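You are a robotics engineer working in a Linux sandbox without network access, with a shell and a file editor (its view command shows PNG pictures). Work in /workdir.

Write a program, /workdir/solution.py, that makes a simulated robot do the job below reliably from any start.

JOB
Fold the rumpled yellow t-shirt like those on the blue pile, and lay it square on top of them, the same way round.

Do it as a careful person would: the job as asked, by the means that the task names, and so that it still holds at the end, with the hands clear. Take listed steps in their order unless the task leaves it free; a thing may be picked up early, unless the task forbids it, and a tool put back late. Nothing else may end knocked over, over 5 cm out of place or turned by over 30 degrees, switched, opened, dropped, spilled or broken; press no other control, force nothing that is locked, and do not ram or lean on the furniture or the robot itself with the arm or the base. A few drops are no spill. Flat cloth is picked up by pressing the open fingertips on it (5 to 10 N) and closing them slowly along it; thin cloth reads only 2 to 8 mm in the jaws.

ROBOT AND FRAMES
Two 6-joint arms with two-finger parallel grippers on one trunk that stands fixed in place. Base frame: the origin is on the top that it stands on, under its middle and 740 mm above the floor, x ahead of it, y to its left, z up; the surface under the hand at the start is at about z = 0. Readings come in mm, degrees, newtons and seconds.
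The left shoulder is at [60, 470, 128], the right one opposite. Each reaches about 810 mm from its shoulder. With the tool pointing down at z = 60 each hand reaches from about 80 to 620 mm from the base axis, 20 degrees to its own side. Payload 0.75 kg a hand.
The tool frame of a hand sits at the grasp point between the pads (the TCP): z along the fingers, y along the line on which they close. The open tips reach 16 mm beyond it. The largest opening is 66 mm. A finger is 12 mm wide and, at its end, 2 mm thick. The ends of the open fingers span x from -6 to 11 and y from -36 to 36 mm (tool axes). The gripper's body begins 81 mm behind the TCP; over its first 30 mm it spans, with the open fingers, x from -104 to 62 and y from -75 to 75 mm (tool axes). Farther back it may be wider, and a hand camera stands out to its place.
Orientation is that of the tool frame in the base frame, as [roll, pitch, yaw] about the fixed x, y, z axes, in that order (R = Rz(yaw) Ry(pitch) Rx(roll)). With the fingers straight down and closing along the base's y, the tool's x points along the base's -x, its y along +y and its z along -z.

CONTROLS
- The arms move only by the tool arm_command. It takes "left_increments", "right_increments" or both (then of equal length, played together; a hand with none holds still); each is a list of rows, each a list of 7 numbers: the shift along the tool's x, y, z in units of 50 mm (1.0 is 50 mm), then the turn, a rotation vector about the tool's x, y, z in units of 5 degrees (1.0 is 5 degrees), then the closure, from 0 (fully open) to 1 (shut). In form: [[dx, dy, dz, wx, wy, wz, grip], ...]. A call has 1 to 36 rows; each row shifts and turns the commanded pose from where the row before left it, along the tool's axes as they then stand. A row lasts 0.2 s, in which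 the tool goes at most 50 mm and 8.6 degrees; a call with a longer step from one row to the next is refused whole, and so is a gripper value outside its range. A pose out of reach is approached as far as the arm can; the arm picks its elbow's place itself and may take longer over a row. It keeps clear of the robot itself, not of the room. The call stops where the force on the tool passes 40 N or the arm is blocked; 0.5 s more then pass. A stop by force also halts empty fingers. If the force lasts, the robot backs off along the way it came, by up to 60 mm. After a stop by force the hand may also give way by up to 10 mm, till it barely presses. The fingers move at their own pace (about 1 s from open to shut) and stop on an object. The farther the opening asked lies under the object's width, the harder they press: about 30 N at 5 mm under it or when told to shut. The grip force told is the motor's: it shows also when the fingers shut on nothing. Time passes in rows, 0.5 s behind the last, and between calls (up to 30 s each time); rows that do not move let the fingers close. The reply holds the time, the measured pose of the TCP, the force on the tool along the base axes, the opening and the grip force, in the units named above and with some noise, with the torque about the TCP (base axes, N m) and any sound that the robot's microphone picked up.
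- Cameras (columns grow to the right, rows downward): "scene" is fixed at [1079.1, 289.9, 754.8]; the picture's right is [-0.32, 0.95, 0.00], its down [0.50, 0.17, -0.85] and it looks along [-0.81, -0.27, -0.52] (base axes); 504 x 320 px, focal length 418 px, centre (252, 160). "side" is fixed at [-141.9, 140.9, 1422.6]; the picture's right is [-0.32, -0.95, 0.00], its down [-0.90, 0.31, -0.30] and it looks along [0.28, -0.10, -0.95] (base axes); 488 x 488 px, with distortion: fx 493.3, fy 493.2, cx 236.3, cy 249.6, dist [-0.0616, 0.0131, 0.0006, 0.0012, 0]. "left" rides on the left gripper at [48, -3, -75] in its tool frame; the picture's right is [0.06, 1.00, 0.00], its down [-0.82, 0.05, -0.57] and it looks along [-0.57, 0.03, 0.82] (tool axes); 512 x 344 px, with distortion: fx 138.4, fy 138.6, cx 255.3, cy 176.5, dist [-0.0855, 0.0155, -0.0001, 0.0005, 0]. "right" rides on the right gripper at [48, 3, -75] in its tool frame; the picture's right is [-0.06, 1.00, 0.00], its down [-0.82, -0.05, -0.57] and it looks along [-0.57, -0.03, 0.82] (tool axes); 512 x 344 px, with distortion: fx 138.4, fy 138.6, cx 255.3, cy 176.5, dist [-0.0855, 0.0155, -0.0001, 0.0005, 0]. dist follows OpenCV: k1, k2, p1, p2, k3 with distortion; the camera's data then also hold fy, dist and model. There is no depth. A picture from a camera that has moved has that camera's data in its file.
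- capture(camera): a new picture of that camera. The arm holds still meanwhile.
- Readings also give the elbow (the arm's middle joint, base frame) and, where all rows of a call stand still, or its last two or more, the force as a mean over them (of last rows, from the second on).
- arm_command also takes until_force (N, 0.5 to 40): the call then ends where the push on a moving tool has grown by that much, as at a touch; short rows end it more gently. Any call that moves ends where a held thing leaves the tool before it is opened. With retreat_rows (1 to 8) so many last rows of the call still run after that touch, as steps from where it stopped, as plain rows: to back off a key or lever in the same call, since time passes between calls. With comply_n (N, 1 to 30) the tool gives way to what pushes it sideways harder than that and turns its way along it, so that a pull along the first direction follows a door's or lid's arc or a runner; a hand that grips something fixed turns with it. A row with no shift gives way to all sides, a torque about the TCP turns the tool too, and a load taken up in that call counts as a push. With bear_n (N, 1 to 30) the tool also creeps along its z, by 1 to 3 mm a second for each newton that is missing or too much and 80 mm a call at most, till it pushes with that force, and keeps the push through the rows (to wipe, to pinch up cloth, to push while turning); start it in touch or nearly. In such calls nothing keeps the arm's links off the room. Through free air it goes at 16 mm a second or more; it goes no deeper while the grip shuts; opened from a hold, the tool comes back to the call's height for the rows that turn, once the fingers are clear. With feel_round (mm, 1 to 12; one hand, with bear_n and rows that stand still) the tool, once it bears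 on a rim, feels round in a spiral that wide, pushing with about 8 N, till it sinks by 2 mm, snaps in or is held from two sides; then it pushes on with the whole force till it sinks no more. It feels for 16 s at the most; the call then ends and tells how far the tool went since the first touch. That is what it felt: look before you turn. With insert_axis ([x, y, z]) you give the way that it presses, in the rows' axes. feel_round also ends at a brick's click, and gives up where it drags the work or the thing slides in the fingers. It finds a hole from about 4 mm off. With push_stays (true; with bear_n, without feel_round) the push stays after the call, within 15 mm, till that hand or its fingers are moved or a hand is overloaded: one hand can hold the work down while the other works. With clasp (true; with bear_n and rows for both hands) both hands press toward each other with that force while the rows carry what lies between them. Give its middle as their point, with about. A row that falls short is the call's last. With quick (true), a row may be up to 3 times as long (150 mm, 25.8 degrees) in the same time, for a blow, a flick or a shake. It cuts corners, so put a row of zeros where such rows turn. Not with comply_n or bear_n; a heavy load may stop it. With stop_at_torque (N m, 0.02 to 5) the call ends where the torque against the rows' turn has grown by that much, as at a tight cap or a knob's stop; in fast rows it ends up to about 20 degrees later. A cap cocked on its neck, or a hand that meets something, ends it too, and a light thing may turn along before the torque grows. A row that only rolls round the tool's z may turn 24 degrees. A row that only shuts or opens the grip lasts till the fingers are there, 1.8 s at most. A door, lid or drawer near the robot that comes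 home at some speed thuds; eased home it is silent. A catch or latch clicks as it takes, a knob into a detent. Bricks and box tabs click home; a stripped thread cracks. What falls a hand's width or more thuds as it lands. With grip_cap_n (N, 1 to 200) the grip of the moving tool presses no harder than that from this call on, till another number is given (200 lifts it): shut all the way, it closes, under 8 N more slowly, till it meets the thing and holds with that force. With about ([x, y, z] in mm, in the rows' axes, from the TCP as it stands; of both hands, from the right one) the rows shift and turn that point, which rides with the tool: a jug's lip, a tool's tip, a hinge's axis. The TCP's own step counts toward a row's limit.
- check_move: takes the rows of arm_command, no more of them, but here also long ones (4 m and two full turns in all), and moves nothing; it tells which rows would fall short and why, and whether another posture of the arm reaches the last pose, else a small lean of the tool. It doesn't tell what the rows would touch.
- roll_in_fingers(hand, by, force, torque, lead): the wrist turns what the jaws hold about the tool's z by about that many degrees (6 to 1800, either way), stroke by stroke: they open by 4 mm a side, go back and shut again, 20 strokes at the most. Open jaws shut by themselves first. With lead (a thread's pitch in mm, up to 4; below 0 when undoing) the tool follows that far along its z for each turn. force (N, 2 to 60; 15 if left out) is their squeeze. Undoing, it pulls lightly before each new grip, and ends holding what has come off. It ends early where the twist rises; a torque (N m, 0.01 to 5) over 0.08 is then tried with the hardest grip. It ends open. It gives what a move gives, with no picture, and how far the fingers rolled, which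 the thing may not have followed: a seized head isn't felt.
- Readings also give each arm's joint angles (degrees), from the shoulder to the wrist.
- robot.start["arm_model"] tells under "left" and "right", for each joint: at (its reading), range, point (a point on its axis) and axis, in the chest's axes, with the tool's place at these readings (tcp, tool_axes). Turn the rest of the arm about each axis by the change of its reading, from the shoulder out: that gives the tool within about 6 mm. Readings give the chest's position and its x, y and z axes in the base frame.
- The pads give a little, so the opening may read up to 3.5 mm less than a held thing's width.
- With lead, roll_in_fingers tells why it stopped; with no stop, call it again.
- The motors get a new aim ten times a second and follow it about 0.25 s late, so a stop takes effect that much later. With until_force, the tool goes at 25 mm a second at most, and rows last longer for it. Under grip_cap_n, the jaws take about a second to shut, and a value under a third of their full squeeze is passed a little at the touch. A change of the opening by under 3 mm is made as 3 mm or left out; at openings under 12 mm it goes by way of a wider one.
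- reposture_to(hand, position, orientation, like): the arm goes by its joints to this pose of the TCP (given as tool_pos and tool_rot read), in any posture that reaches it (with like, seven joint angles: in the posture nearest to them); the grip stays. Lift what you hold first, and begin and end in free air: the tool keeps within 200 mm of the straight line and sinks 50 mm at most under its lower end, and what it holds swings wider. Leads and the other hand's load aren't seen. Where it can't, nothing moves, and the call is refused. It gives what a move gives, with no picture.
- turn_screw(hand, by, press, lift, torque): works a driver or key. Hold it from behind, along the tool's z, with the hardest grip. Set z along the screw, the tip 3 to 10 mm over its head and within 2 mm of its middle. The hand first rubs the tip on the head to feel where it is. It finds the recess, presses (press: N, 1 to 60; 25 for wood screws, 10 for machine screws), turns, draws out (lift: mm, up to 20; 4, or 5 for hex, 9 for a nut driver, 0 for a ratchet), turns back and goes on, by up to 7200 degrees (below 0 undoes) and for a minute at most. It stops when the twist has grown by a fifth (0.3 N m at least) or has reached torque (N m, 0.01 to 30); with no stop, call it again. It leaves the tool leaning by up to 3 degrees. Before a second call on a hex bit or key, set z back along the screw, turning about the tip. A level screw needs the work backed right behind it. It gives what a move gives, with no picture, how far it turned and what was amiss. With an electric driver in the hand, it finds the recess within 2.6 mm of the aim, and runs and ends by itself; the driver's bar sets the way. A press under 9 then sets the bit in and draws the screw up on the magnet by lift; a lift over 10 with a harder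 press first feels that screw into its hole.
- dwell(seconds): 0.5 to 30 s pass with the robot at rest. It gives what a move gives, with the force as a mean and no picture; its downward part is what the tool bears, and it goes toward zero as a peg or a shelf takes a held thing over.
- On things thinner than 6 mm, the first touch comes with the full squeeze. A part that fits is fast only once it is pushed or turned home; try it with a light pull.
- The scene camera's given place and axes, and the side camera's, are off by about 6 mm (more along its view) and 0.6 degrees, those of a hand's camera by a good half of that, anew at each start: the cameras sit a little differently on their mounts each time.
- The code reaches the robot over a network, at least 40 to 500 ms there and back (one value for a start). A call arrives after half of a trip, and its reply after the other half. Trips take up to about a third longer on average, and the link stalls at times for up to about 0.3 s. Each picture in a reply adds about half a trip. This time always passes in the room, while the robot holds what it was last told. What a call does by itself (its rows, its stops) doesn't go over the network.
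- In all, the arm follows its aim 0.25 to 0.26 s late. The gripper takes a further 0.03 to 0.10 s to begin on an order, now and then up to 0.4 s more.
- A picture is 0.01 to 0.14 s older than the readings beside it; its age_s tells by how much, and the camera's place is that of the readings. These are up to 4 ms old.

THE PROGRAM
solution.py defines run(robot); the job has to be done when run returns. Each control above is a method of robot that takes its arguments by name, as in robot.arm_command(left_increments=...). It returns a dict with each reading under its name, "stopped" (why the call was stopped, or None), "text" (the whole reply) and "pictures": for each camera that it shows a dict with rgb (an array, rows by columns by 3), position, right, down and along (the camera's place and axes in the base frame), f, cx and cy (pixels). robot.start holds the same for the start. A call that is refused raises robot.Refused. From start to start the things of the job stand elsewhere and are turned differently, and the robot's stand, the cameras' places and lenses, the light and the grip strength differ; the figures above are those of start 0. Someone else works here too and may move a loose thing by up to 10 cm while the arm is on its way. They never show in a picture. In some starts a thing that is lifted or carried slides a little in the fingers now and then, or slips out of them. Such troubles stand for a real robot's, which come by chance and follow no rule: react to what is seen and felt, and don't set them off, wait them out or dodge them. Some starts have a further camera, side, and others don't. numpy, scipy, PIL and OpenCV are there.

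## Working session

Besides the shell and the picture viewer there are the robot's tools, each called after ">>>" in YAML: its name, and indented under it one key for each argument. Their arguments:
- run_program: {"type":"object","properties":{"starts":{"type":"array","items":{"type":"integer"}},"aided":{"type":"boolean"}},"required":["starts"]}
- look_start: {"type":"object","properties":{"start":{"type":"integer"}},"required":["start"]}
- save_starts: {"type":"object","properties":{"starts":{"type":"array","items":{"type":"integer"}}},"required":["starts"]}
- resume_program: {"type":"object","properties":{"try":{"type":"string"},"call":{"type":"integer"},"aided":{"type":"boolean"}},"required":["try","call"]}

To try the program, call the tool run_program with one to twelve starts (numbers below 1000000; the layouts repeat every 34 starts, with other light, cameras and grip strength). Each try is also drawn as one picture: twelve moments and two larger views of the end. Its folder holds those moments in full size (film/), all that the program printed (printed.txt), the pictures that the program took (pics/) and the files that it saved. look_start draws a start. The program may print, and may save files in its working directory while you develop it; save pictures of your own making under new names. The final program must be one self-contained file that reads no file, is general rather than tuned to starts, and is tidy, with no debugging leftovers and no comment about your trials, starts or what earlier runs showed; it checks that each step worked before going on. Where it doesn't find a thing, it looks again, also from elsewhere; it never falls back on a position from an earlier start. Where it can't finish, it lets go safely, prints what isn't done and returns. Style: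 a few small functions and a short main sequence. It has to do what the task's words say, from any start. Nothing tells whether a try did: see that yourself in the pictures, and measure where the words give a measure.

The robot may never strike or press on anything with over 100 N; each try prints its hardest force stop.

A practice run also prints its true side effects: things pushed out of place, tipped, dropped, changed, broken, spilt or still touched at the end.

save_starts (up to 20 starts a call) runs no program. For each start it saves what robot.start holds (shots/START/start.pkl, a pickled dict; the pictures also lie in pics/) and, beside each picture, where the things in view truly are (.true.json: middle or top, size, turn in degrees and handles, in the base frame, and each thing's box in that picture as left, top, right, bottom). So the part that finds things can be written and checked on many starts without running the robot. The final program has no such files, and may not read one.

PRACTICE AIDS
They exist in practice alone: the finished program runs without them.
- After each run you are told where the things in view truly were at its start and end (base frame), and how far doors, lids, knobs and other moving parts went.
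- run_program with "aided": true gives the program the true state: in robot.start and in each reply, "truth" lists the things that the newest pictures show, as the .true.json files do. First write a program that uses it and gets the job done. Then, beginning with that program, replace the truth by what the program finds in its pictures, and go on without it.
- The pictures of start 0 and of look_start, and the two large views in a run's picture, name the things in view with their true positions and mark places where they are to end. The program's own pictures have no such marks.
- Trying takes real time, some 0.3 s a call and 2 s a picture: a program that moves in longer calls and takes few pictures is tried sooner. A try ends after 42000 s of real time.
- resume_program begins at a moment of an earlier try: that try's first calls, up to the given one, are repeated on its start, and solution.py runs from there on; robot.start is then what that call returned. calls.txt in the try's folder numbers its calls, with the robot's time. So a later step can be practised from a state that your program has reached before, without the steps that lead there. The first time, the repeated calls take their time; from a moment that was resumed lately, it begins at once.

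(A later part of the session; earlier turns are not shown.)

View /workdir/view/a.png

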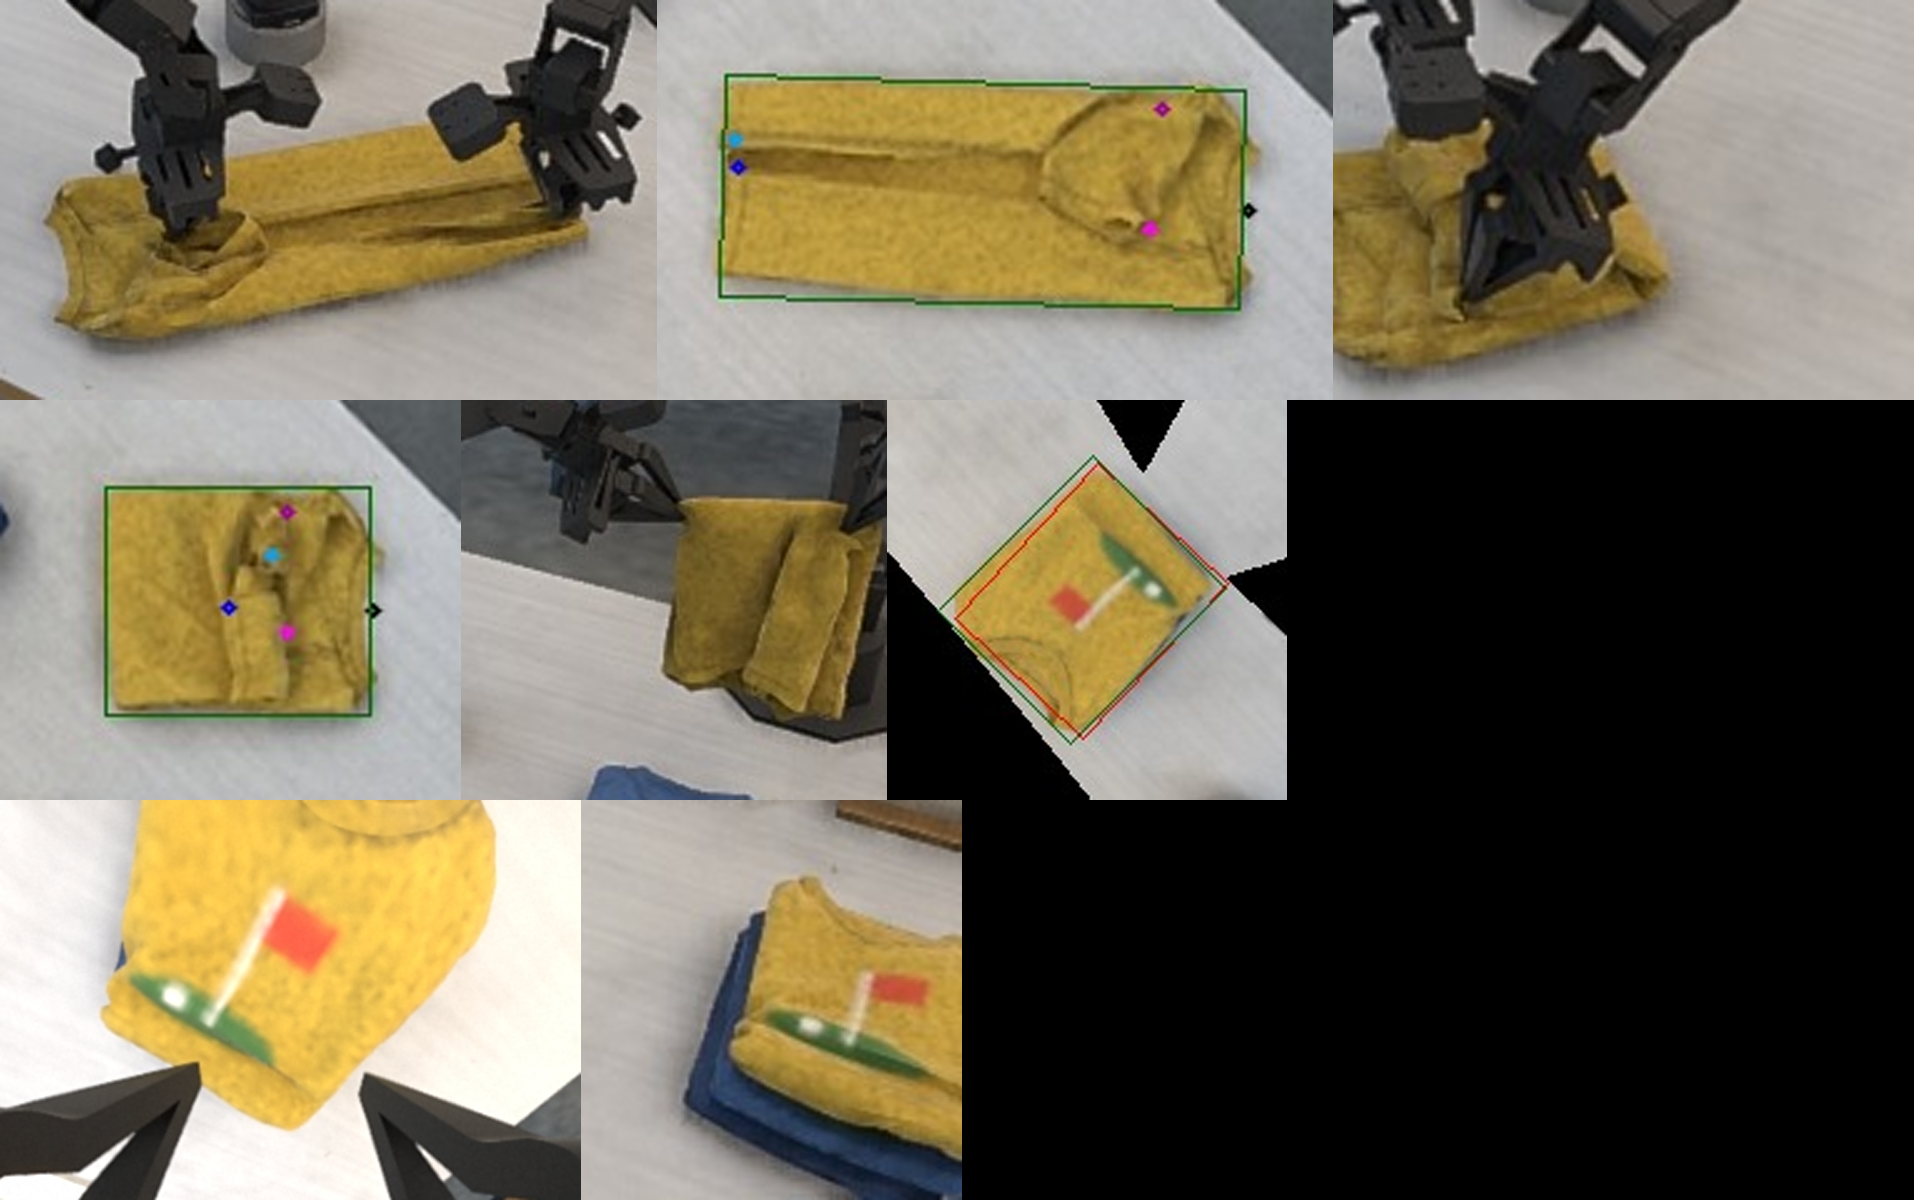

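```bash
cd /workdir && wc -l dev/*.py && cat dev/p0_dev.py dev/p1_arms.py dev/p2_sight.py
```

```text
   229 dev/base.py
   227 dev/base0.py
    87 dev/common.py
    12 dev/e31.py
    37 dev/e32.py
    34 dev/e35.py
    21 dev/e36.py
    51 dev/e38.py
    44 dev/e39.py
    51 dev/e41.py
    91 dev/exp1.py
    21 dev/exp10.py
    22 dev/exp11.py
    24 dev/exp12.py
    17 dev/exp13.py
    14 dev/exp14.py
    14 dev/exp15.py
    17 dev/exp16.py
    22 dev/exp17.py
    18 dev/exp18.py
    47 dev/exp2.py
   179 dev/exp3.py
    87 dev/exp4.py
    87 dev/exp5.py
    32 dev/exp6.py
    89 dev/exp7.py
     5 dev/exp8.py
    14 dev/exp9.py
    31 dev/log.py
    56 dev/p0_dev.py
   198 dev/p1_arms.py
   141 dev/p2_sight.py
   162 dev/p3_room.py
    92 dev/p4_grip.py
   232 dev/p5_spread.py
    44 dev/p6_fold.py
   115 dev/p7_stack.py
    38 dev/p8_main.py
     1 dev/resumed.py
     7 dev/resumed119.py
  2710 total
import os as _os, time as _time, json as _json, traceback as _tb
import numpy as np, cv2
_T0 = _time.time()
_LOG = open("log.txt", "a")
START = int(_os.getcwd().split("start")[-1].split("_")[0]) if "start" in _os.getcwd() else -1
RESUMED = False
_N = [0]; TRUTH = {}; LAST = [None, None]; _MOS = [None, None]
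def log(*a):
    print("[%5.0f]" % (_time.time() - _T0), *a, file=_LOG, flush=True)
def note_truth(r):
    for x in r.get("truth", []) or []:
        if "yellow" in x["name"]: TRUTH["shirt"] = x
        if "blue" in x["name"] and x["centre"][2] > 20: TRUTH["pile"] = x
    return r
def log_reading(r, aim, hands):
    note_truth(r)
    s = "t=%.1f" % r["t"]
    for h in hands:
        s += " | %s %s e%s w%.1f F%s" % (h[0], np.round(r[h + "_tool_pos"]).astype(int).tolist(), np.round(np.array(r[h + "_tool_pos"]) - aim[h][0]).astype(int).tolist(), r[h + "_gripper_width"], np.round(r[h + "_wrist_force"]).astype(int).tolist())
    extra = [l for l in r["text"].split("\n") if l and not l.startswith(("t:", "left_", "right_", "chest", "left joints", "right joints", "stops so"))]
    log(s, r["stopped"] or "", [e for e in extra if e != r["stopped"]] or "")
def save(tag, rgb):
    _N[0] += 1; log("saved", _N[0], tag)
    cv2.imwrite("d%03d_%s.jpg" % (_N[0], tag), np.ascontiguousarray(rgb[..., ::-1]), [cv2.IMWRITE_JPEG_QUALITY, 92])
def mark(img, xy, col=(255, 0, 0), r=4):
    cv2.circle(img, tuple(int(v) for v in np.round(to_cell(np.asarray(xy)[:2]))), r, col, 1, cv2.LINE_AA)
def draw(img, poly, col):
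    cv2.polylines(img, [np.round(to_cell(poly)).astype(np.int32)], True, col, 1)
def mark_truth(img):
    t = TRUTH.get("shirt")
    if t:
        for p, c in zip(t["own_corners"] + [t["neck"]], [(0, 0, 255), (0, 160, 255), (255, 0, 255), (160, 0, 160), (0, 0, 0)]):
            mark(img, p, c, 2); mark(img, p, c, 1)
        log("truth", t["own_corners"], t["neck"], t.get("lies_open"), t.get("top_z"))
def rgb_of(view):
    return np.ascontiguousarray(np.clip(view.top * 190, 0, 255).astype(np.uint8) * (view.sharpness > 0)[..., None])
def merge_picture(view, shift, votes, k):
    img = np.dstack([moved(c, shift) for c in np.moveaxis(rgb_of(view), 2, 0)]).astype(np.uint8)
    good = moved((view.known | grown(blob(view.yellow), 0)) & (view.sharpness > 0), shift) > 0
    if k: img = np.where((good & ~_MOS[1])[..., None], img, _MOS[0]); good |= _MOS[1]; log("merged", k, shift)
    _MOS[:] = img, good
    return img
def show_shirt(tag, points=(), poly=None, text=""):
    img = np.ascontiguousarray(LAST[0]).copy(); mark_truth(img)
    for p in points: mark(img, p, (255, 0, 0), 5)
    if poly is not None: draw(img, poly, (0, 110, 0))
    img = img[70:370, 90:470].copy(); cv2.putText(img, text, (4, 292), 0, 0.6, (255, 0, 0), 2); save(tag, img)
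def show_sight(view, mask, shift, pose):
    img = rgb_of(view); draw(img, outline(mask) + shift, (0, 110, 0)); mark_truth(img); p = pose[:2] + shift
    for s in (1, -1): mark(img, p + s * 22 * direction(pose[3] + 90), (255, 0, 0), 2)
    c, r = np.round(to_cell(p)).astype(int); img = np.pad(img, ((60, 60), (60, 60), (0, 0)))
    save("sight", cv2.resize(img[r:r + 120, c:c + 120], None, fx=2, fy=2, interpolation=cv2.INTER_CUBIC))
def snap(arms, tag):
    save(tag, arms.picture("scene")["rgb"]); t = TRUTH.get("shirt")
    if t: log("truth", t["own_corners"], t["neck"], t.get("lies_open"), t.get("top_z"))
P = dict(inset=18, turn=0, gap=40, span=315, drop=0)
import cv2
import numpy as np
from scipy import ndimage
from scipy.spatial import ConvexHull
from scipy.spatial.transform import Rotation

cv2.setNumThreads(1)
HANDS = ("left", "right")
OTHER = {"left": "right", "right": "left"}
SIDE = {"left": 1, "right": -1}
SHOULDER = {h: np.array([60.0, 470.0 * SIDE[h], 128.0]) for h in HANDS}
UPPER_ARM, FOREARM, HAND = 306.0, 300.0, 216.0
DOWN = Rotation.from_euler("y", 180, degrees=True)
OPENING = 66.0
TIP = 16.0
BODY = np.array([(-95, 0, -108, 28), (-50, 0, -125, 28), (0, 50, -95, 26), (0, -50, -95, 26),
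                 (45, 0, -80, 20), (0, 0, -145, 40), (0, 0, -200, 42)], float)
MAST_ROOM = np.array([20, 30, 36, 36, 36, 36, 36])


class Trouble(Exception):
    """A step did not work."""


def unit(v):
    v = np.asarray(v, float)
    return v / (np.linalg.norm(v) + 1e-9)


def heading(v):
    return np.degrees(np.arctan2(v[1], v[0]))


def direction(angle):
    return np.array([np.cos(np.radians(angle)), np.sin(np.radians(angle))])


def wrap(angle, period=360):
    return (angle + period / 2) % period - period / 2


def azimuth(hand, p):
    return heading(np.asarray(p[:2]) - SHOULDER[hand][:2])


def radius(hand, p):
    return np.linalg.norm(np.asarray(p)[..., :2] - SHOULDER[hand][:2], axis=-1)


def reachable(hand, p, axis):
    """Whether the fingertips get to p with the fingers along axis (one or many)."""
    wrist = p - HAND * axis - SHOULDER[hand]
    span = np.linalg.norm(wrist, axis=-1)
    flat = np.linalg.norm(wrist[..., :2], axis=-1)
    bend = np.arccos(np.clip((span ** 2 + FOREARM ** 2 - UPPER_ARM ** 2) / (2 * span * FOREARM), -1, 1))
    rise = np.arctan2(wrist[..., 2], flat) - bend
    outward = (axis[..., :2] * wrist[..., :2]).sum(-1) / flat
    fold = np.degrees(np.arccos(np.clip(np.cos(rise) * outward + np.sin(rise) * axis[..., 2], -1, 1)))
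    return (span < 588) & (fold < 116)


def attitude(hand, pose):
    """Tool orientation for pose = (x, y, z, yaw, pitch, roll): kept clear of the mast, leant out as far as reach needs."""
    inner, from_mast = -SIDE[hand], max(np.linalg.norm(pose[:2]), 60)
    most = 180 + inner * heading(pose) - np.degrees(np.arcsin(55 / from_mast)) + 2 * max(from_mast - 140, 0)
    pose = np.r_[pose[:3], inner * min(inner * pose[3], most), pose[4:]]
    hinge = np.append(direction(azimuth(hand, pose) - 90), 0)
    leans = Rotation.from_rotvec(np.arange(0, 125, 0.5)[:, None] * hinge, degrees=True)
    for away in range(0, 50, 2):
        turn = Rotation.from_euler("ZYX", leaning(pose, heading(-pose), away)[3:6] * [1, -1, 1], degrees=True) * DOWN
        good = reachable(hand, pose[:3], leans.apply(turn.apply([0, 0, 1])))
        turn = leans[int(good.argmax())] * turn
        body = pose[:3] + turn.apply(BODY[:, :3] - [0, 0, TIP])
        if good.any() and (np.linalg.norm(body[:, :2], axis=1) - BODY[:, 3] > MAST_ROOM).all():
            return turn
    raise Trouble("the %s hand cannot reach %s" % (hand, np.round(pose[:3])))


def at(xy, z, yaw, pitch=0.0, roll=0.0, gap=0.0):
    return np.array([xy[0], xy[1], z, yaw, pitch, roll, gap], float)


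def leaning(pose, toward, angle):
    """The pose with its fingers leant toward a heading."""
    return pose + np.r_[0, 0, 0, 0, angle * direction(toward - pose[3]), 0]


def room_between(places):
    """Millimetres between the bodies of the two hands."""
    left, right = (places[h][0] + places[h][1].apply(BODY[:, :3]) for h in HANDS)
    return (np.linalg.norm(left[:, None] - right, axis=2) - BODY[:, 3:] - BODY[:, 3]).min()


class Arms:
    """Drives both hands through waypoints (x, y, z, yaw, pitch, roll, gap)."""

    def __init__(self, robot):
        self.robot, self.reading = robot, robot.start
        self.aim, self.way = {}, {}
        for hand in HANDS:
            self.resync(hand)

    def measured(self, hand):
        return (np.array(self.reading[hand + "_tool_pos"], float),
                Rotation.from_euler("xyz", self.reading[hand + "_tool_rot"], degrees=True))

    def gap(self, hand):
        return self.reading[hand + "_gripper_width"]

    def resync(self, hand):
        p, turn = self.aim[hand] = self.measured(hand)
        yaw, pitch, roll = (turn * DOWN.inv()).as_euler("ZYX", degrees=True)
        gap = self.way[hand][6] if hand in self.way else (self.gap(hand) if self.gap(hand) > 14 else 0)
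        tip = p + turn.apply([0, 0, TIP])
        self.way[hand] = at(tip, tip[2], yaw, -pitch, roll, gap)

    def track(self, steps, speed, spin):
        """Rows of poses for the hands that move, as long as the robot allows."""
        hands = [h for h in HANDS if any(h in s for s in steps)]
        way, last, rows = dict(self.way), dict(self.aim), []
        for step in steps:
            goal = {h: np.asarray(step.get(h, way[h]), float) for h in hands}
            pace = step.get("speed", speed) * 0.2
            size = max(max(np.linalg.norm((goal[h] - way[h])[:3]), 5 * np.abs(goal[h] - way[h])[3:6].max()) for h in hands)
            shares = np.linspace(0, 1, int(size / 25) + 2)
            cost, before = [0.0], last
            for share in shares[1:]:
                now = self.places({h: way[h] + share * (goal[h] - way[h]) for h in hands})
                cost.append(cost[-1] + 1e-6 + max(max(np.linalg.norm(now[h][0] - before[h][0]) / pace,
                            np.degrees((before[h][1].inv() * now[h][1]).magnitude()) / spin) for h in hands))
                before = now
            count = max(int(np.ceil(cost[-1])), step.get("rows", 1))
            for share in np.interp(np.arange(1, count + 1) / count * cost[-1], cost, shares):
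                between = {h: way[h] + share * (goal[h] - way[h]) for h in hands}
                last = self.places(between)
                rows.append((between, last))
            way.update(goal)
        return hands, rows

    def places(self, ways):
        """The tools' positions and orientations at the waypoints, leant apart where the hands would meet."""
        both = {**self.way, **ways}
        for lean in range(45):
            turns = {h: attitude(h, leaning(way, heading(both[OTHER[h]] - way), lean)) for h, way in ways.items()}
            places = {h: (ways[h][:3] - turn.apply([0, 0, TIP]), turn) for h, turn in turns.items()}
            if room_between({**self.aim, **places}) > 18:
                return places
        raise Trouble("the hands would meet")

    def move(self, *steps, speed=230, **options):
        """Plays the steps ({hand: waypoint}); False if the robot stopped on the way."""
        quick = 3 if options.get("quick") else 1
        hands, rows = self.track(steps, speed, 7.5 * quick)
        increments = {h: [] for h in hands}
        aim = dict(self.aim)
        for way, poses in rows:
            spins = {h: (aim[h][1].inv() * poses[h][1]).as_rotvec(degrees=True) for h in hands}
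            shifts = {h: poses[h][0] - aim[h][0] for h in hands}
            parts = int(max(max(np.linalg.norm(spins[h]) / 8.5, np.linalg.norm(shifts[h]) / 49.5) for h in hands) / quick) + 1
            for h in hands:
                for k in range(parts):
                    frame = aim[h][1] * Rotation.from_rotvec(spins[h] * k / parts, degrees=True)
                    row = np.r_[frame.inv().apply(shifts[h]) / 50 / parts, spins[h] / 5 / parts,
                                np.clip(1 - way[h][6] / OPENING, 0, 1)]
                    increments[h].append(row.tolist())
            aim.update(poses)
        for first in range(0, len(increments[hands[0]]), 36):
            chunk = {h + "_increments": increments[h][first:first + 36] for h in hands}
            self.reading = self.robot.arm_command(**chunk, **options)
            log_reading(self.reading, aim, hands)  # dev
            if self.reading["stopped"]:
                for h in hands:
                    self.way[h][6] = OPENING * (1 - chunk[h + "_increments"][0][6])
                    self.resync(h)
                return False
        self.aim = aim
        self.way.update(rows[-1][0])
        arrived = True
        for h in hands:
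            error = self.measured(h)[0] - aim[h][0]
            if "bear_n" in options:
                self.aim[h] = (aim[h][0] + [0, 0, error[2] - 4], aim[h][1])
            elif np.linalg.norm(error) > 45:
                self.resync(h)
                arrived = False
            else:
                self.aim[h] = (aim[h][0] + 0.6 * error, aim[h][1])
        return arrived

    def shifted(self, hand, dx=0.0, dy=0.0, dz=0.0, gap=None):
        way = self.way[hand] + [dx, dy, dz, 0, 0, 0, 0]
        way[6] = way[6] if gap is None else gap
        return way

    def picture(self, camera):
        reply = self.robot.capture(camera=camera)
        note_truth(reply)  # dev
        return reply["pictures"][camera]


CELL = 2.5
X_TOP, Y_LEFT = 800.0, 700.0
GRID = np.dstack(np.meshgrid(np.arange(X_TOP, -200, -CELL), np.arange(Y_LEFT, -700, -CELL), indexing="ij")).astype(np.float32)


class Frame:
    """A place and heading on the table: frame(u, v) lies u along the heading and v to its left."""

    def __init__(self, origin, angle=0.0):
        self.origin, self.angle = np.asarray(origin, float), angle
        self.axes = np.array([direction(angle), direction(angle + 90)])

    def __call__(self, *uv):
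        return self.origin + np.squeeze(np.asarray(uv, float)) @ self.axes

    def local(self, points):
        return (points - self.origin) @ self.axes.T


def to_cell(xy):
    xy = np.asarray(xy, float)
    return np.stack([(Y_LEFT - xy[..., 1]) / CELL, (X_TOP - xy[..., 0]) / CELL], -1)


def distance(point):
    return np.linalg.norm(GRID - np.float32(point), axis=2)


def disc(reach):
    size = 2 * int(reach / CELL) + 1
    return cv2.getStructuringElement(cv2.MORPH_ELLIPSE, (size, size))


def grown(mask, by):
    return (cv2.dilate if by > 0 else cv2.erode)(mask.astype(np.uint8), disc(abs(by))) > 0


def opened(mask, by):
    return grown(grown(mask, -by), by)


def blob(mask):
    """The largest piece of a mask, without specks, cracks and holes."""
    labels = ndimage.label(opened(opened(opened(mask, 3), -8), 5))[0]
    return ndimage.binary_fill_holes(labels == 1 + np.bincount(labels.ravel(), minlength=2)[1:].argmax())


def depth(mask):
    """Millimetres inside the mask, negative outside."""
    inner, outer = (cv2.distanceTransform(m.astype(np.uint8), cv2.DIST_L2, 5) for m in (mask, ~mask))
    return (inner - outer) * CELL


def outline(mask):
    cells = max(cv2.findContours(mask.astype(np.uint8), cv2.RETR_EXTERNAL, cv2.CHAIN_APPROX_NONE)[0], key=len)[:, 0]
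    return GRID[cells[:, 1], cells[:, 0]].astype(float)


def painted(polygon):
    return cv2.fillPoly(np.zeros(GRID.shape[:2], np.uint8), [np.round(to_cell(polygon) * 4).astype(np.int32)], 1, shift=2) > 0


def project(picture, z):
    """Pixels at which a picture shows the grid at height z; far outside for cells that it can't show."""
    points = np.dstack([GRID, np.full(GRID.shape[:2], z, np.float32)])
    rays = (points - np.float32(picture["position"])) @ np.float32([picture["right"], picture["down"], picture["along"]]).T
    ahead = np.maximum(rays[..., 2], 1e-3)
    x, y = np.clip(rays[..., 0] / ahead, -9, 9), np.clip(rays[..., 1] / ahead, -9, 9)
    k1, k2, p1, p2, k3 = np.float32(picture.get("dist", np.zeros(5)))
    r2 = x * x + y * y
    gain = np.where(r2 < 6, 1 + r2 * (k1 + r2 * (k2 + r2 * k3)), 9)
    u = picture["cx"] + picture["f"] * (x * gain + 2 * p1 * x * y + p2 * (r2 + 2 * x * x))
    v = picture["cy"] + picture.get("fy", picture["f"]) * (y * gain + 2 * p2 * x * y + p1 * (r2 + 2 * y * y))
    return u.astype(np.float32), v.astype(np.float32)


class View:
    """A picture laid on the plane at height z and sorted by colour."""

    def __init__(self, picture, camera, z):
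        u, v = project(picture, z)
        rgb = np.ascontiguousarray(picture["rgb"])
        free = (u > 1) & (u < rgb.shape[1] - 2) & (v > 1) & (v < rgb.shape[0] - 2)
        if camera in HANDS:
            aside = np.abs(u - picture["cx"])
            free &= (v < 138 + 0.14 * aside) | ((aside < 0.3 * v - 15) & (v < 230))
        (u_down, u_right), (v_down, v_right) = np.gradient(u), np.gradient(v)
        self.sharpness = np.abs(u_down * v_right - u_right * v_down) * grown(free, -3)
        top = cv2.remap(rgb, u, v, cv2.INTER_CUBIC).astype(np.float32) + 3
        top /= self.table_colour(top)
        self.top = top  # dev
        r, g, b = np.moveaxis(top, 2, 0)
        self.light = top.min(2)
        tint = 1 - self.light / top.max(2)
        warmth = (np.minimum(r, g) - b) / top.max(2) * (g > 0.62 * r) * (g < 1.03 * r) * (r > 0.15)
        self.yellow = (warmth > 0.23) & grown(opened(warmth > 0.34, 3), 8)
        self.blue = (b > 1.6 * r) & (b > 1.15 * g) & (b > 0.35)
        self.red = (r > 1.7 * g) & (r > 1.5 * b) & (r > 0.45)
        self.green = (g > 1.2 * r) & (g > 1.05 * b) & (g > 0.25)
        other = ((self.light < 0.5) | (tint > 0.35)) & ~self.yellow & ~self.blue
        self.known = (self.sharpness > 0.04) & ~grown(opened(other, 8), 5)

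    def table_colour(self, top):
        near = (self.sharpness > 0.04) & (distance((200, 0)) < 560)
        pale = near & (top.min(2) > 0.72 * top.max(2))
        if pale.sum() < 200:
            return np.float32(200)
        bright = top[pale][:, 1]
        weight = np.cumsum(np.minimum(self.sharpness[pale], 3)[bright.argsort()])
        level = np.sort(bright)[np.searchsorted(weight, 0.8 * weight[-1])]
        return np.median(top[pale][np.abs(bright / level - 1) < 0.1], axis=0)

    def votes(self, mask):
        """+1 where the mask is, -1 where it isn't, 0 where the picture doesn't tell."""
        return (2 * mask.astype(np.float32) - 1) * self.known


def least_clash(votes, reference, slack):
    """The shift that makes one map of votes contradict another least, and in how many cells it then does."""
    room = int(slack / CELL)
    rows, columns = (slice(k.min(), k.max() + 1) for k in np.nonzero(votes))
    window = np.pad(reference, room)[rows.start:rows.stop + 2 * room, columns.start:columns.stop + 2 * room]
    shifts = np.dstack(np.mgrid[room:-room - 1:-1, room:-room - 1:-1]) * CELL
    clash = sum(cv2.matchTemplate(np.float32(window * s < 0), np.float32(votes[rows, columns] * s > 0), cv2.TM_CCORR) for s in (1, -1))
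    best = np.unravel_index((clash + 0.04 * (shifts ** 2).sum(2)).argmin(), clash.shape)
    return shifts[best], clash[best]


def moved(image, shift):
    column, row = -np.round(np.asarray(shift)[::-1] / CELL)
    return cv2.warpAffine(np.float32(image), np.float32([[1, 0, column], [0, 1, row]]), image.shape[::-1])


def box(mask, along):
    """The middle, heading and sides of the rectangle round a mask whose length lies nearest to along."""
    points = outline(mask)
    angle = along + wrap(cv2.minAreaRect(np.float32(points))[2] - along, 90)
    low, high = np.percentile(Frame((0, 0), angle).local(points), (6, 94), axis=0)
    return Frame(Frame((0, 0), angle)((low + high) / 2), angle), high - low + CELL
```

```bash
cd /workdir && cat dev/p3_room.py dev/p4_grip.py
```

```text
HALF_SHIRT = np.array([(0, 157), (259, 160), (245, 205), (330, 255), (388, 132), (423, 51), (406, 0)], float)
SHIRT = np.vstack([HALF_SHIRT, HALF_SHIRT[-2::-1] * [1, -1]])
CORNERS = np.array([(1, 1), (1, -1), (-1, -1), (-1, 1)], float)
PILE, PILE_TOP = CORNERS * [106, 88], 41.0
PARK = {h: at((260, 480 * SIDE[h]), 250, 0, gap=OPENING) for h in HANDS}


def view_pose(hand, target, height):
    """A pose from which the hand's camera has the target in the middle of its free view."""
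    yaw = azimuth(hand, target)
    for pitch in range(0, 60, 3):
        xy = np.asarray(target) - direction(yaw) * (height * np.tan(np.radians(pitch)) - 45)
        axis = np.append(direction(yaw) * np.sin(np.radians(pitch)), -np.cos(np.radians(pitch)))
        if reachable(hand, np.append(xy, height), axis) and radius(hand, xy) < 730 - height:
            break
    return at(xy, height, yaw, pitch, gap=OPENING)


def look(arms, camera, z):
    return View(arms.picture(camera), camera, z)


def look_at(arms, target, height, z):
    """Looks at a place with the nearer hand, the other one parked."""
    hand = min(HANDS, key=lambda h: radius(h, target))
    arms.move({**PARK, hand: view_pose(hand, target, height)})
    return look(arms, hand, z)


def table_in(views):
    """The cells that most views show as table top, or as cloth lying on it."""
    votes = 0
    for view in views:
        covered = grown(opened(view.yellow | view.blue, 8), 30)
        votes += view.sharpness * np.where(covered, 0.3, view.votes(cv2.blur(view.light, (5, 5)) > 0.82))
    return blob(opened(blob(votes > 0), 70))


def pile_in(view, near, collar=None):
    """The pile's mask and frame, heading to its collar: the print's red flag is nearer to that than its green."""
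    colours = view.blue | view.red | view.green | (view.yellow if collar is not None else False)
    top = blob(colours & (view.sharpness > 0) & (distance(near) < 240))
    red, green = (GRID[colour & grown(top, -5)] for colour in (view.red, view.green))
    if collar is None and min(len(red), len(green)) > 30:
        collar = heading(red.mean(0) - green.mean(0))
    if top.sum() * CELL ** 2 < 28000 or collar is None:
        return top, None
    return top, box(top, collar)[0]


def refine(view, seen, mask, point, slack=60):
    """How far from where a mask has it a close view shows the part round a point."""
    votes = view.votes(seen) * (distance(point) < 110)
    if not (votes > 0).any():
        raise Trouble("the cloth is not where it was seen")
    return -least_clash(votes, np.where(mask, 1, -1), slack)[0]


class Room:
    """What is known of the table, and where on it the pile lies."""

    def __init__(self, arms):
        self.arms, self.pile = arms, None
        self.cameras = [c for c in ("side", "scene") if c in arms.robot.start["pictures"]]
        self.cameras = ["side", "scene"] if arms.robot.start["t"] > 0 else self.cameras  # dev
        self.cameras = self.cameras[-1:] if START % 2 == 0 else self.cameras  # dev
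        views = [look(arms, c, 0) for c in self.cameras]
        for poses in ({h: at((300, 380 * SIDE[h]), 380, 0, 8, gap=OPENING) for h in HANDS},
                      {h: view_pose(h, (280, 130 * SIDE[h]), 380) for h in HANDS}):
            arms.move(poses)
            views += [look(arms, h, 0) for h in HANDS]
        self.table = table_in(views)
        blue = blob((sum(v.sharpness * v.votes(v.blue) for v in views) > 0) & self.table)
        if not blue.any():
            raise Trouble("the blue pile was not found")
        self.find_pile(GRID[blue].mean(0))
        self.hem_hand, self.sleeve_hand = HANDS if self.pile.origin[1] > 0 else HANDS[::-1]
        self.far = SIDE[self.hem_hand]

    def find_pile(self, near):
        """Measures the pile from above, and then from close by."""
        collar = self.pile.angle if self.pile else None
        for height in (270, 330, 270):
            top, pile = pile_in(look_at(self.arms, near, height, PILE_TOP), near, collar)
            if pile and np.linalg.norm(pile.origin - near) < 45:
                view = look_at(self.arms, pile.origin, 145, PILE_TOP)
                seen = pile_in(view, pile.origin, pile.angle)[0]
                self.pile = Frame(pile.origin - least_clash(view.votes(seen) * grown(top, 50), np.where(top, 1, -1), 30)[0], pile.angle)
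                log("pile", pile.origin.round(), self.pile.origin.round(), round(pile.angle), TRUTH.get("pile", {}).get("centre"), TRUTH.get("pile", {}).get("yaw"))  # dev
                return self.pile
            near = GRID[top].mean(0) if top.any() else near
        raise Trouble("the blue pile could not be measured")

    def crowding(self, points):
        """Squared millimetres by which points come too near the table's edge, the pile or the robot."""
        free = depth(self.table & ~painted(self.pile(PILE * 1.08)) & (distance((0, 0)) > 55))
        cells = np.moveaxis(to_cell(points)[..., ::-1], -1, 0)
        return np.maximum(20 - ndimage.map_coordinates(free, cells, order=0, mode="nearest"), 0) ** 2

    def cost(self, frame, shape, effort):
        shape = np.asarray(shape, float)
        body = [shape.mean(0) + size * (p + share * (q - p) - shape.mean(0))
                for p, q in zip(shape, np.roll(shape, 1, 0)) for share in np.arange(0, 1, 45 / np.linalg.norm(q - p)) for size in (1, 0.7)]
        return self.crowding(np.array([frame(p) for p in body])).sum(0) + effort(frame)

    def plan(self, angles, shape, effort):
        """The frame that keeps a shape on free table and asks the least effort of the arms."""
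        origins = GRID[::5, ::5].reshape(-1, 2)
        origins = origins[(origins[:, 0] > 0) & (origins[:, 0] < 600) & (np.abs(origins[:, 1]) < 420)]
        costs = np.array([self.cost(Frame(origins, a), shape, effort) + 2 * (a - np.mean(angles)) ** 2 for a in angles])
        turn, place = np.unravel_index(costs.argmin(), costs.shape)
        log("plan", origins[place], angles[turn], round(costs.min()))  # dev
        return Frame(origins[place], angles[turn])

    def find_shirt(self, z=3.0):
        """The shirt's mask, and whether its print shows; the hands look where the fixed cameras can't."""
        self.arms.move(PARK)
        around = grown(self.table, 50)
        votes, unseen, printed = np.zeros(around.shape, np.float32), np.ones(around.shape, bool), np.zeros(around.shape, bool)
        places = [(280, 150), (280, -150), (150, 280), (150, -280)]
        view, cameras = look(self.arms, self.cameras[0], z), self.cameras[1:]
        for _ in range(7):
            new = view.votes(view.yellow) * around
            shift = least_clash(new, votes, 45)[0] if ((new > 0) & (votes > 0)).sum() > 800 else (0, 0)
            votes = np.where(votes != 0, votes, moved(new, shift))
            printed |= moved((view.red | view.green) & (view.sharpness > 0), shift) > 0
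            picture = merge_picture(view, shift, votes, _)  # dev
            shirt = blob(votes > 0)
            hidden = opened(grown(shirt, 15) & ~shirt & (votes == 0) & unseen & around, 4)
            found = shirt.sum() * CELL ** 2 > 12000
            if found and hidden.sum() < 70:
                break
            if cameras:
                view = look(self.arms, cameras.pop(), z)
            elif found or places:
                target = GRID[hidden][np.argsort(GRID[hidden][:, 1])[hidden.sum() // 2]] if found else places.pop(0)
                view = look_at(self.arms, target, 330, z)
                unseen &= (view.sharpness < 0.15) & (distance(target) > 60)
        if not found:
            raise Trouble("the yellow shirt was not found")
        LAST[:] = [picture, shirt]  # dev
        log("print", (opened(printed, 3) & grown(shirt, -10)).sum())  # dev
        return shirt, (opened(printed, 3) & grown(shirt, -10)).sum() > 50


def strain(hand, points, limit):
    """Squared millimetres by which points lie outside a hand's easy reach."""
    reach, x = radius(hand, points), points[..., 0]
    cramped = np.maximum(200 - reach, 0) + np.maximum(115 - np.where(points[..., 1] * SIDE[hand] < 0, x, np.linalg.norm(points, axis=-1)), 0)
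    return np.maximum(reach - limit, 0) ** 2 + 9 * cramped ** 2 + np.maximum(30 - x, 0) ** 2 + 1e-3 * (reach - 450) ** 2


def strains(*pairs):
    """The effort of taking the pairs (first, second, limit) with left and right hand, and the other way round."""
    return [sum(strain(one, first, limit) + strain(OTHER[one], second, limit) for first, second, limit in pairs) for one in HANDS]


def share_out(*pairs):
    """The hands for the first and the second points of the pairs."""
    return HANDS if np.argmin(strains(*pairs)) == 0 else HANDS[::-1]


def grip_pose(hand, point, closing, z=0.0):
    """The least turned and leant pose that sets both fingertips level at a point."""
    base = azimuth(hand, point)
    wanted = wrap(closing - 90 - base, 180)
    options = [(abs(wanted) * (1 - share) + 0.5 * pitch, base + wanted * share, pitch)
               for share in np.linspace(0, 1, 10) for pitch in range(0, 50, 2)]
    for _, yaw, pitch in sorted(options):
        axis = np.append(direction(yaw) * np.sin(np.radians(pitch)), -np.cos(np.radians(pitch)))
        if reachable(hand, np.append(point + 6 * direction(base), z + 12), axis):
            return at(point, z, yaw, pitch)
    raise Trouble("a part of the shirt lies out of reach")


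def backed(hand, pose, back, ahead=0.0, gap=OPENING):
    """The pose drawn back along its fingers and moved toward where its camera looks."""
    point = pose[:3] - attitude(hand, pose).apply([ahead, 0, back])
    point[:2] *= max(1, (20 + back) / np.linalg.norm(point[:2]))
    return np.r_[point, pose[3:6], gap]


def drive(arms, *steps, speed=220, **options):
    """Moves, and checks that the hands got there and that the shut ones still hold the shirt."""
    holding = [h for h in HANDS if arms.way[h][6] == 0]
    if not arms.move(*steps, speed=speed, **options):
        raise Trouble("a hand was held up")
    if any(arms.gap(h) < 0.6 for h in holding):
        raise Trouble("the shirt slipped out")


def sight(arms, mask, poses, z):
    """Corrects grip poses by what each hand's camera sees from just above them."""
    shifts = {h: np.zeros(2) for h in poses}
    for _ in range(3):
        aimed = {h: poses[h] + np.r_[shifts[h], np.zeros(5)] for h in poses}
        drive(arms, {h: backed(h, aimed[h], 105, 18) for h in poses})
        before = dict(shifts)
        for h in poses:
            view = look(arms, h, z)
            shifts[h] = shifts[h] + refine(view, view.yellow, moved(mask, shifts[h]) > 0, aimed[h][:2])
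            show_sight(view, mask, shifts[h], poses[h])  # dev
        if all(np.linalg.norm(shifts[h] - before[h]) < 30 for h in poses):
            break
    log("sight", shifts)  # dev
    return {h: poses[h] + np.r_[shifts[h], np.zeros(5)] for h in poses}


def close_on(arms, poses, gap, **press):
    """Sets the open fingertips on the cloth and closes them along it."""
    drive(arms, {h: backed(h, poses[h], 45, gap=gap) for h in poses}, {**{h: backed(h, poses[h], 2, gap=gap) for h in poses}, "speed": 70})
    arms.move({**{h: arms.shifted(h) for h in poses}, "rows": 2}, {h: arms.shifted(h, gap=0) for h in poses}, **press)
    log("closed", {h: arms.gap(h) for h in poses})  # dev


def pinch(arms, mask, poses, gap=50, least=0.8):
    """Pinches the shirt at each hand's pose; a hand that misses tries again, wider, farther in and rolled a little."""
    inside = GRID[mask]
    for roll in (4, -8, 4, 0):
        close_on(arms, sight(arms, mask, poses, 3 + max(p[2] for p in poses.values())), gap, bear_n=7)
        missed = [h for h in poses if not least < arms.gap(h) < 25]
        if not missed:
            return
        release(arms, missed)
        poses, gap = {h: poses[h] + np.r_[5 * inward(inside, poses[h][:2]), 0, 0, 0, roll, 0] for h in missed}, gap + 6
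    raise Trouble("the shirt could not be pinched")


def release(arms, hands, gap=40):
    arms.move({h: arms.shifted(h, gap=gap) for h in hands}, {h: backed(h, arms.way[h], 40, gap=gap) for h in hands},
              {h: backed(h, arms.shifted(h, dz=60), 70, gap=gap) for h in hands})


def inward(inside, point):
    return unit(inside[np.linalg.norm(inside - point, axis=1) < 55].mean(0) - point)


def extreme(mask, toward, near=(0, 0), within=np.inf):
    """The outline's farthest point along a heading."""
    points = outline(mask)
    return points[np.argmax(points @ direction(toward) - 3 * np.maximum(np.linalg.norm(points - near, axis=1) - within, 0))]


def pinch_tip(arms, mask, hand, tip):
    way = inward(GRID[mask], tip)
    pinch(arms, mask, {hand: grip_pose(hand, tip + 18 * way, heading(way))}, 46)


def pinch_edge(arms, mask, corners):
    """Takes an edge by its two corners, the jaws closing across it."""
    across = heading(corners["left"] - corners["right"]) + 90
    pinch(arms, mask, {h: grip_pose(h, c + 18 * inward(GRID[mask], c), across) for h, c in corners.items()}, 40)
```

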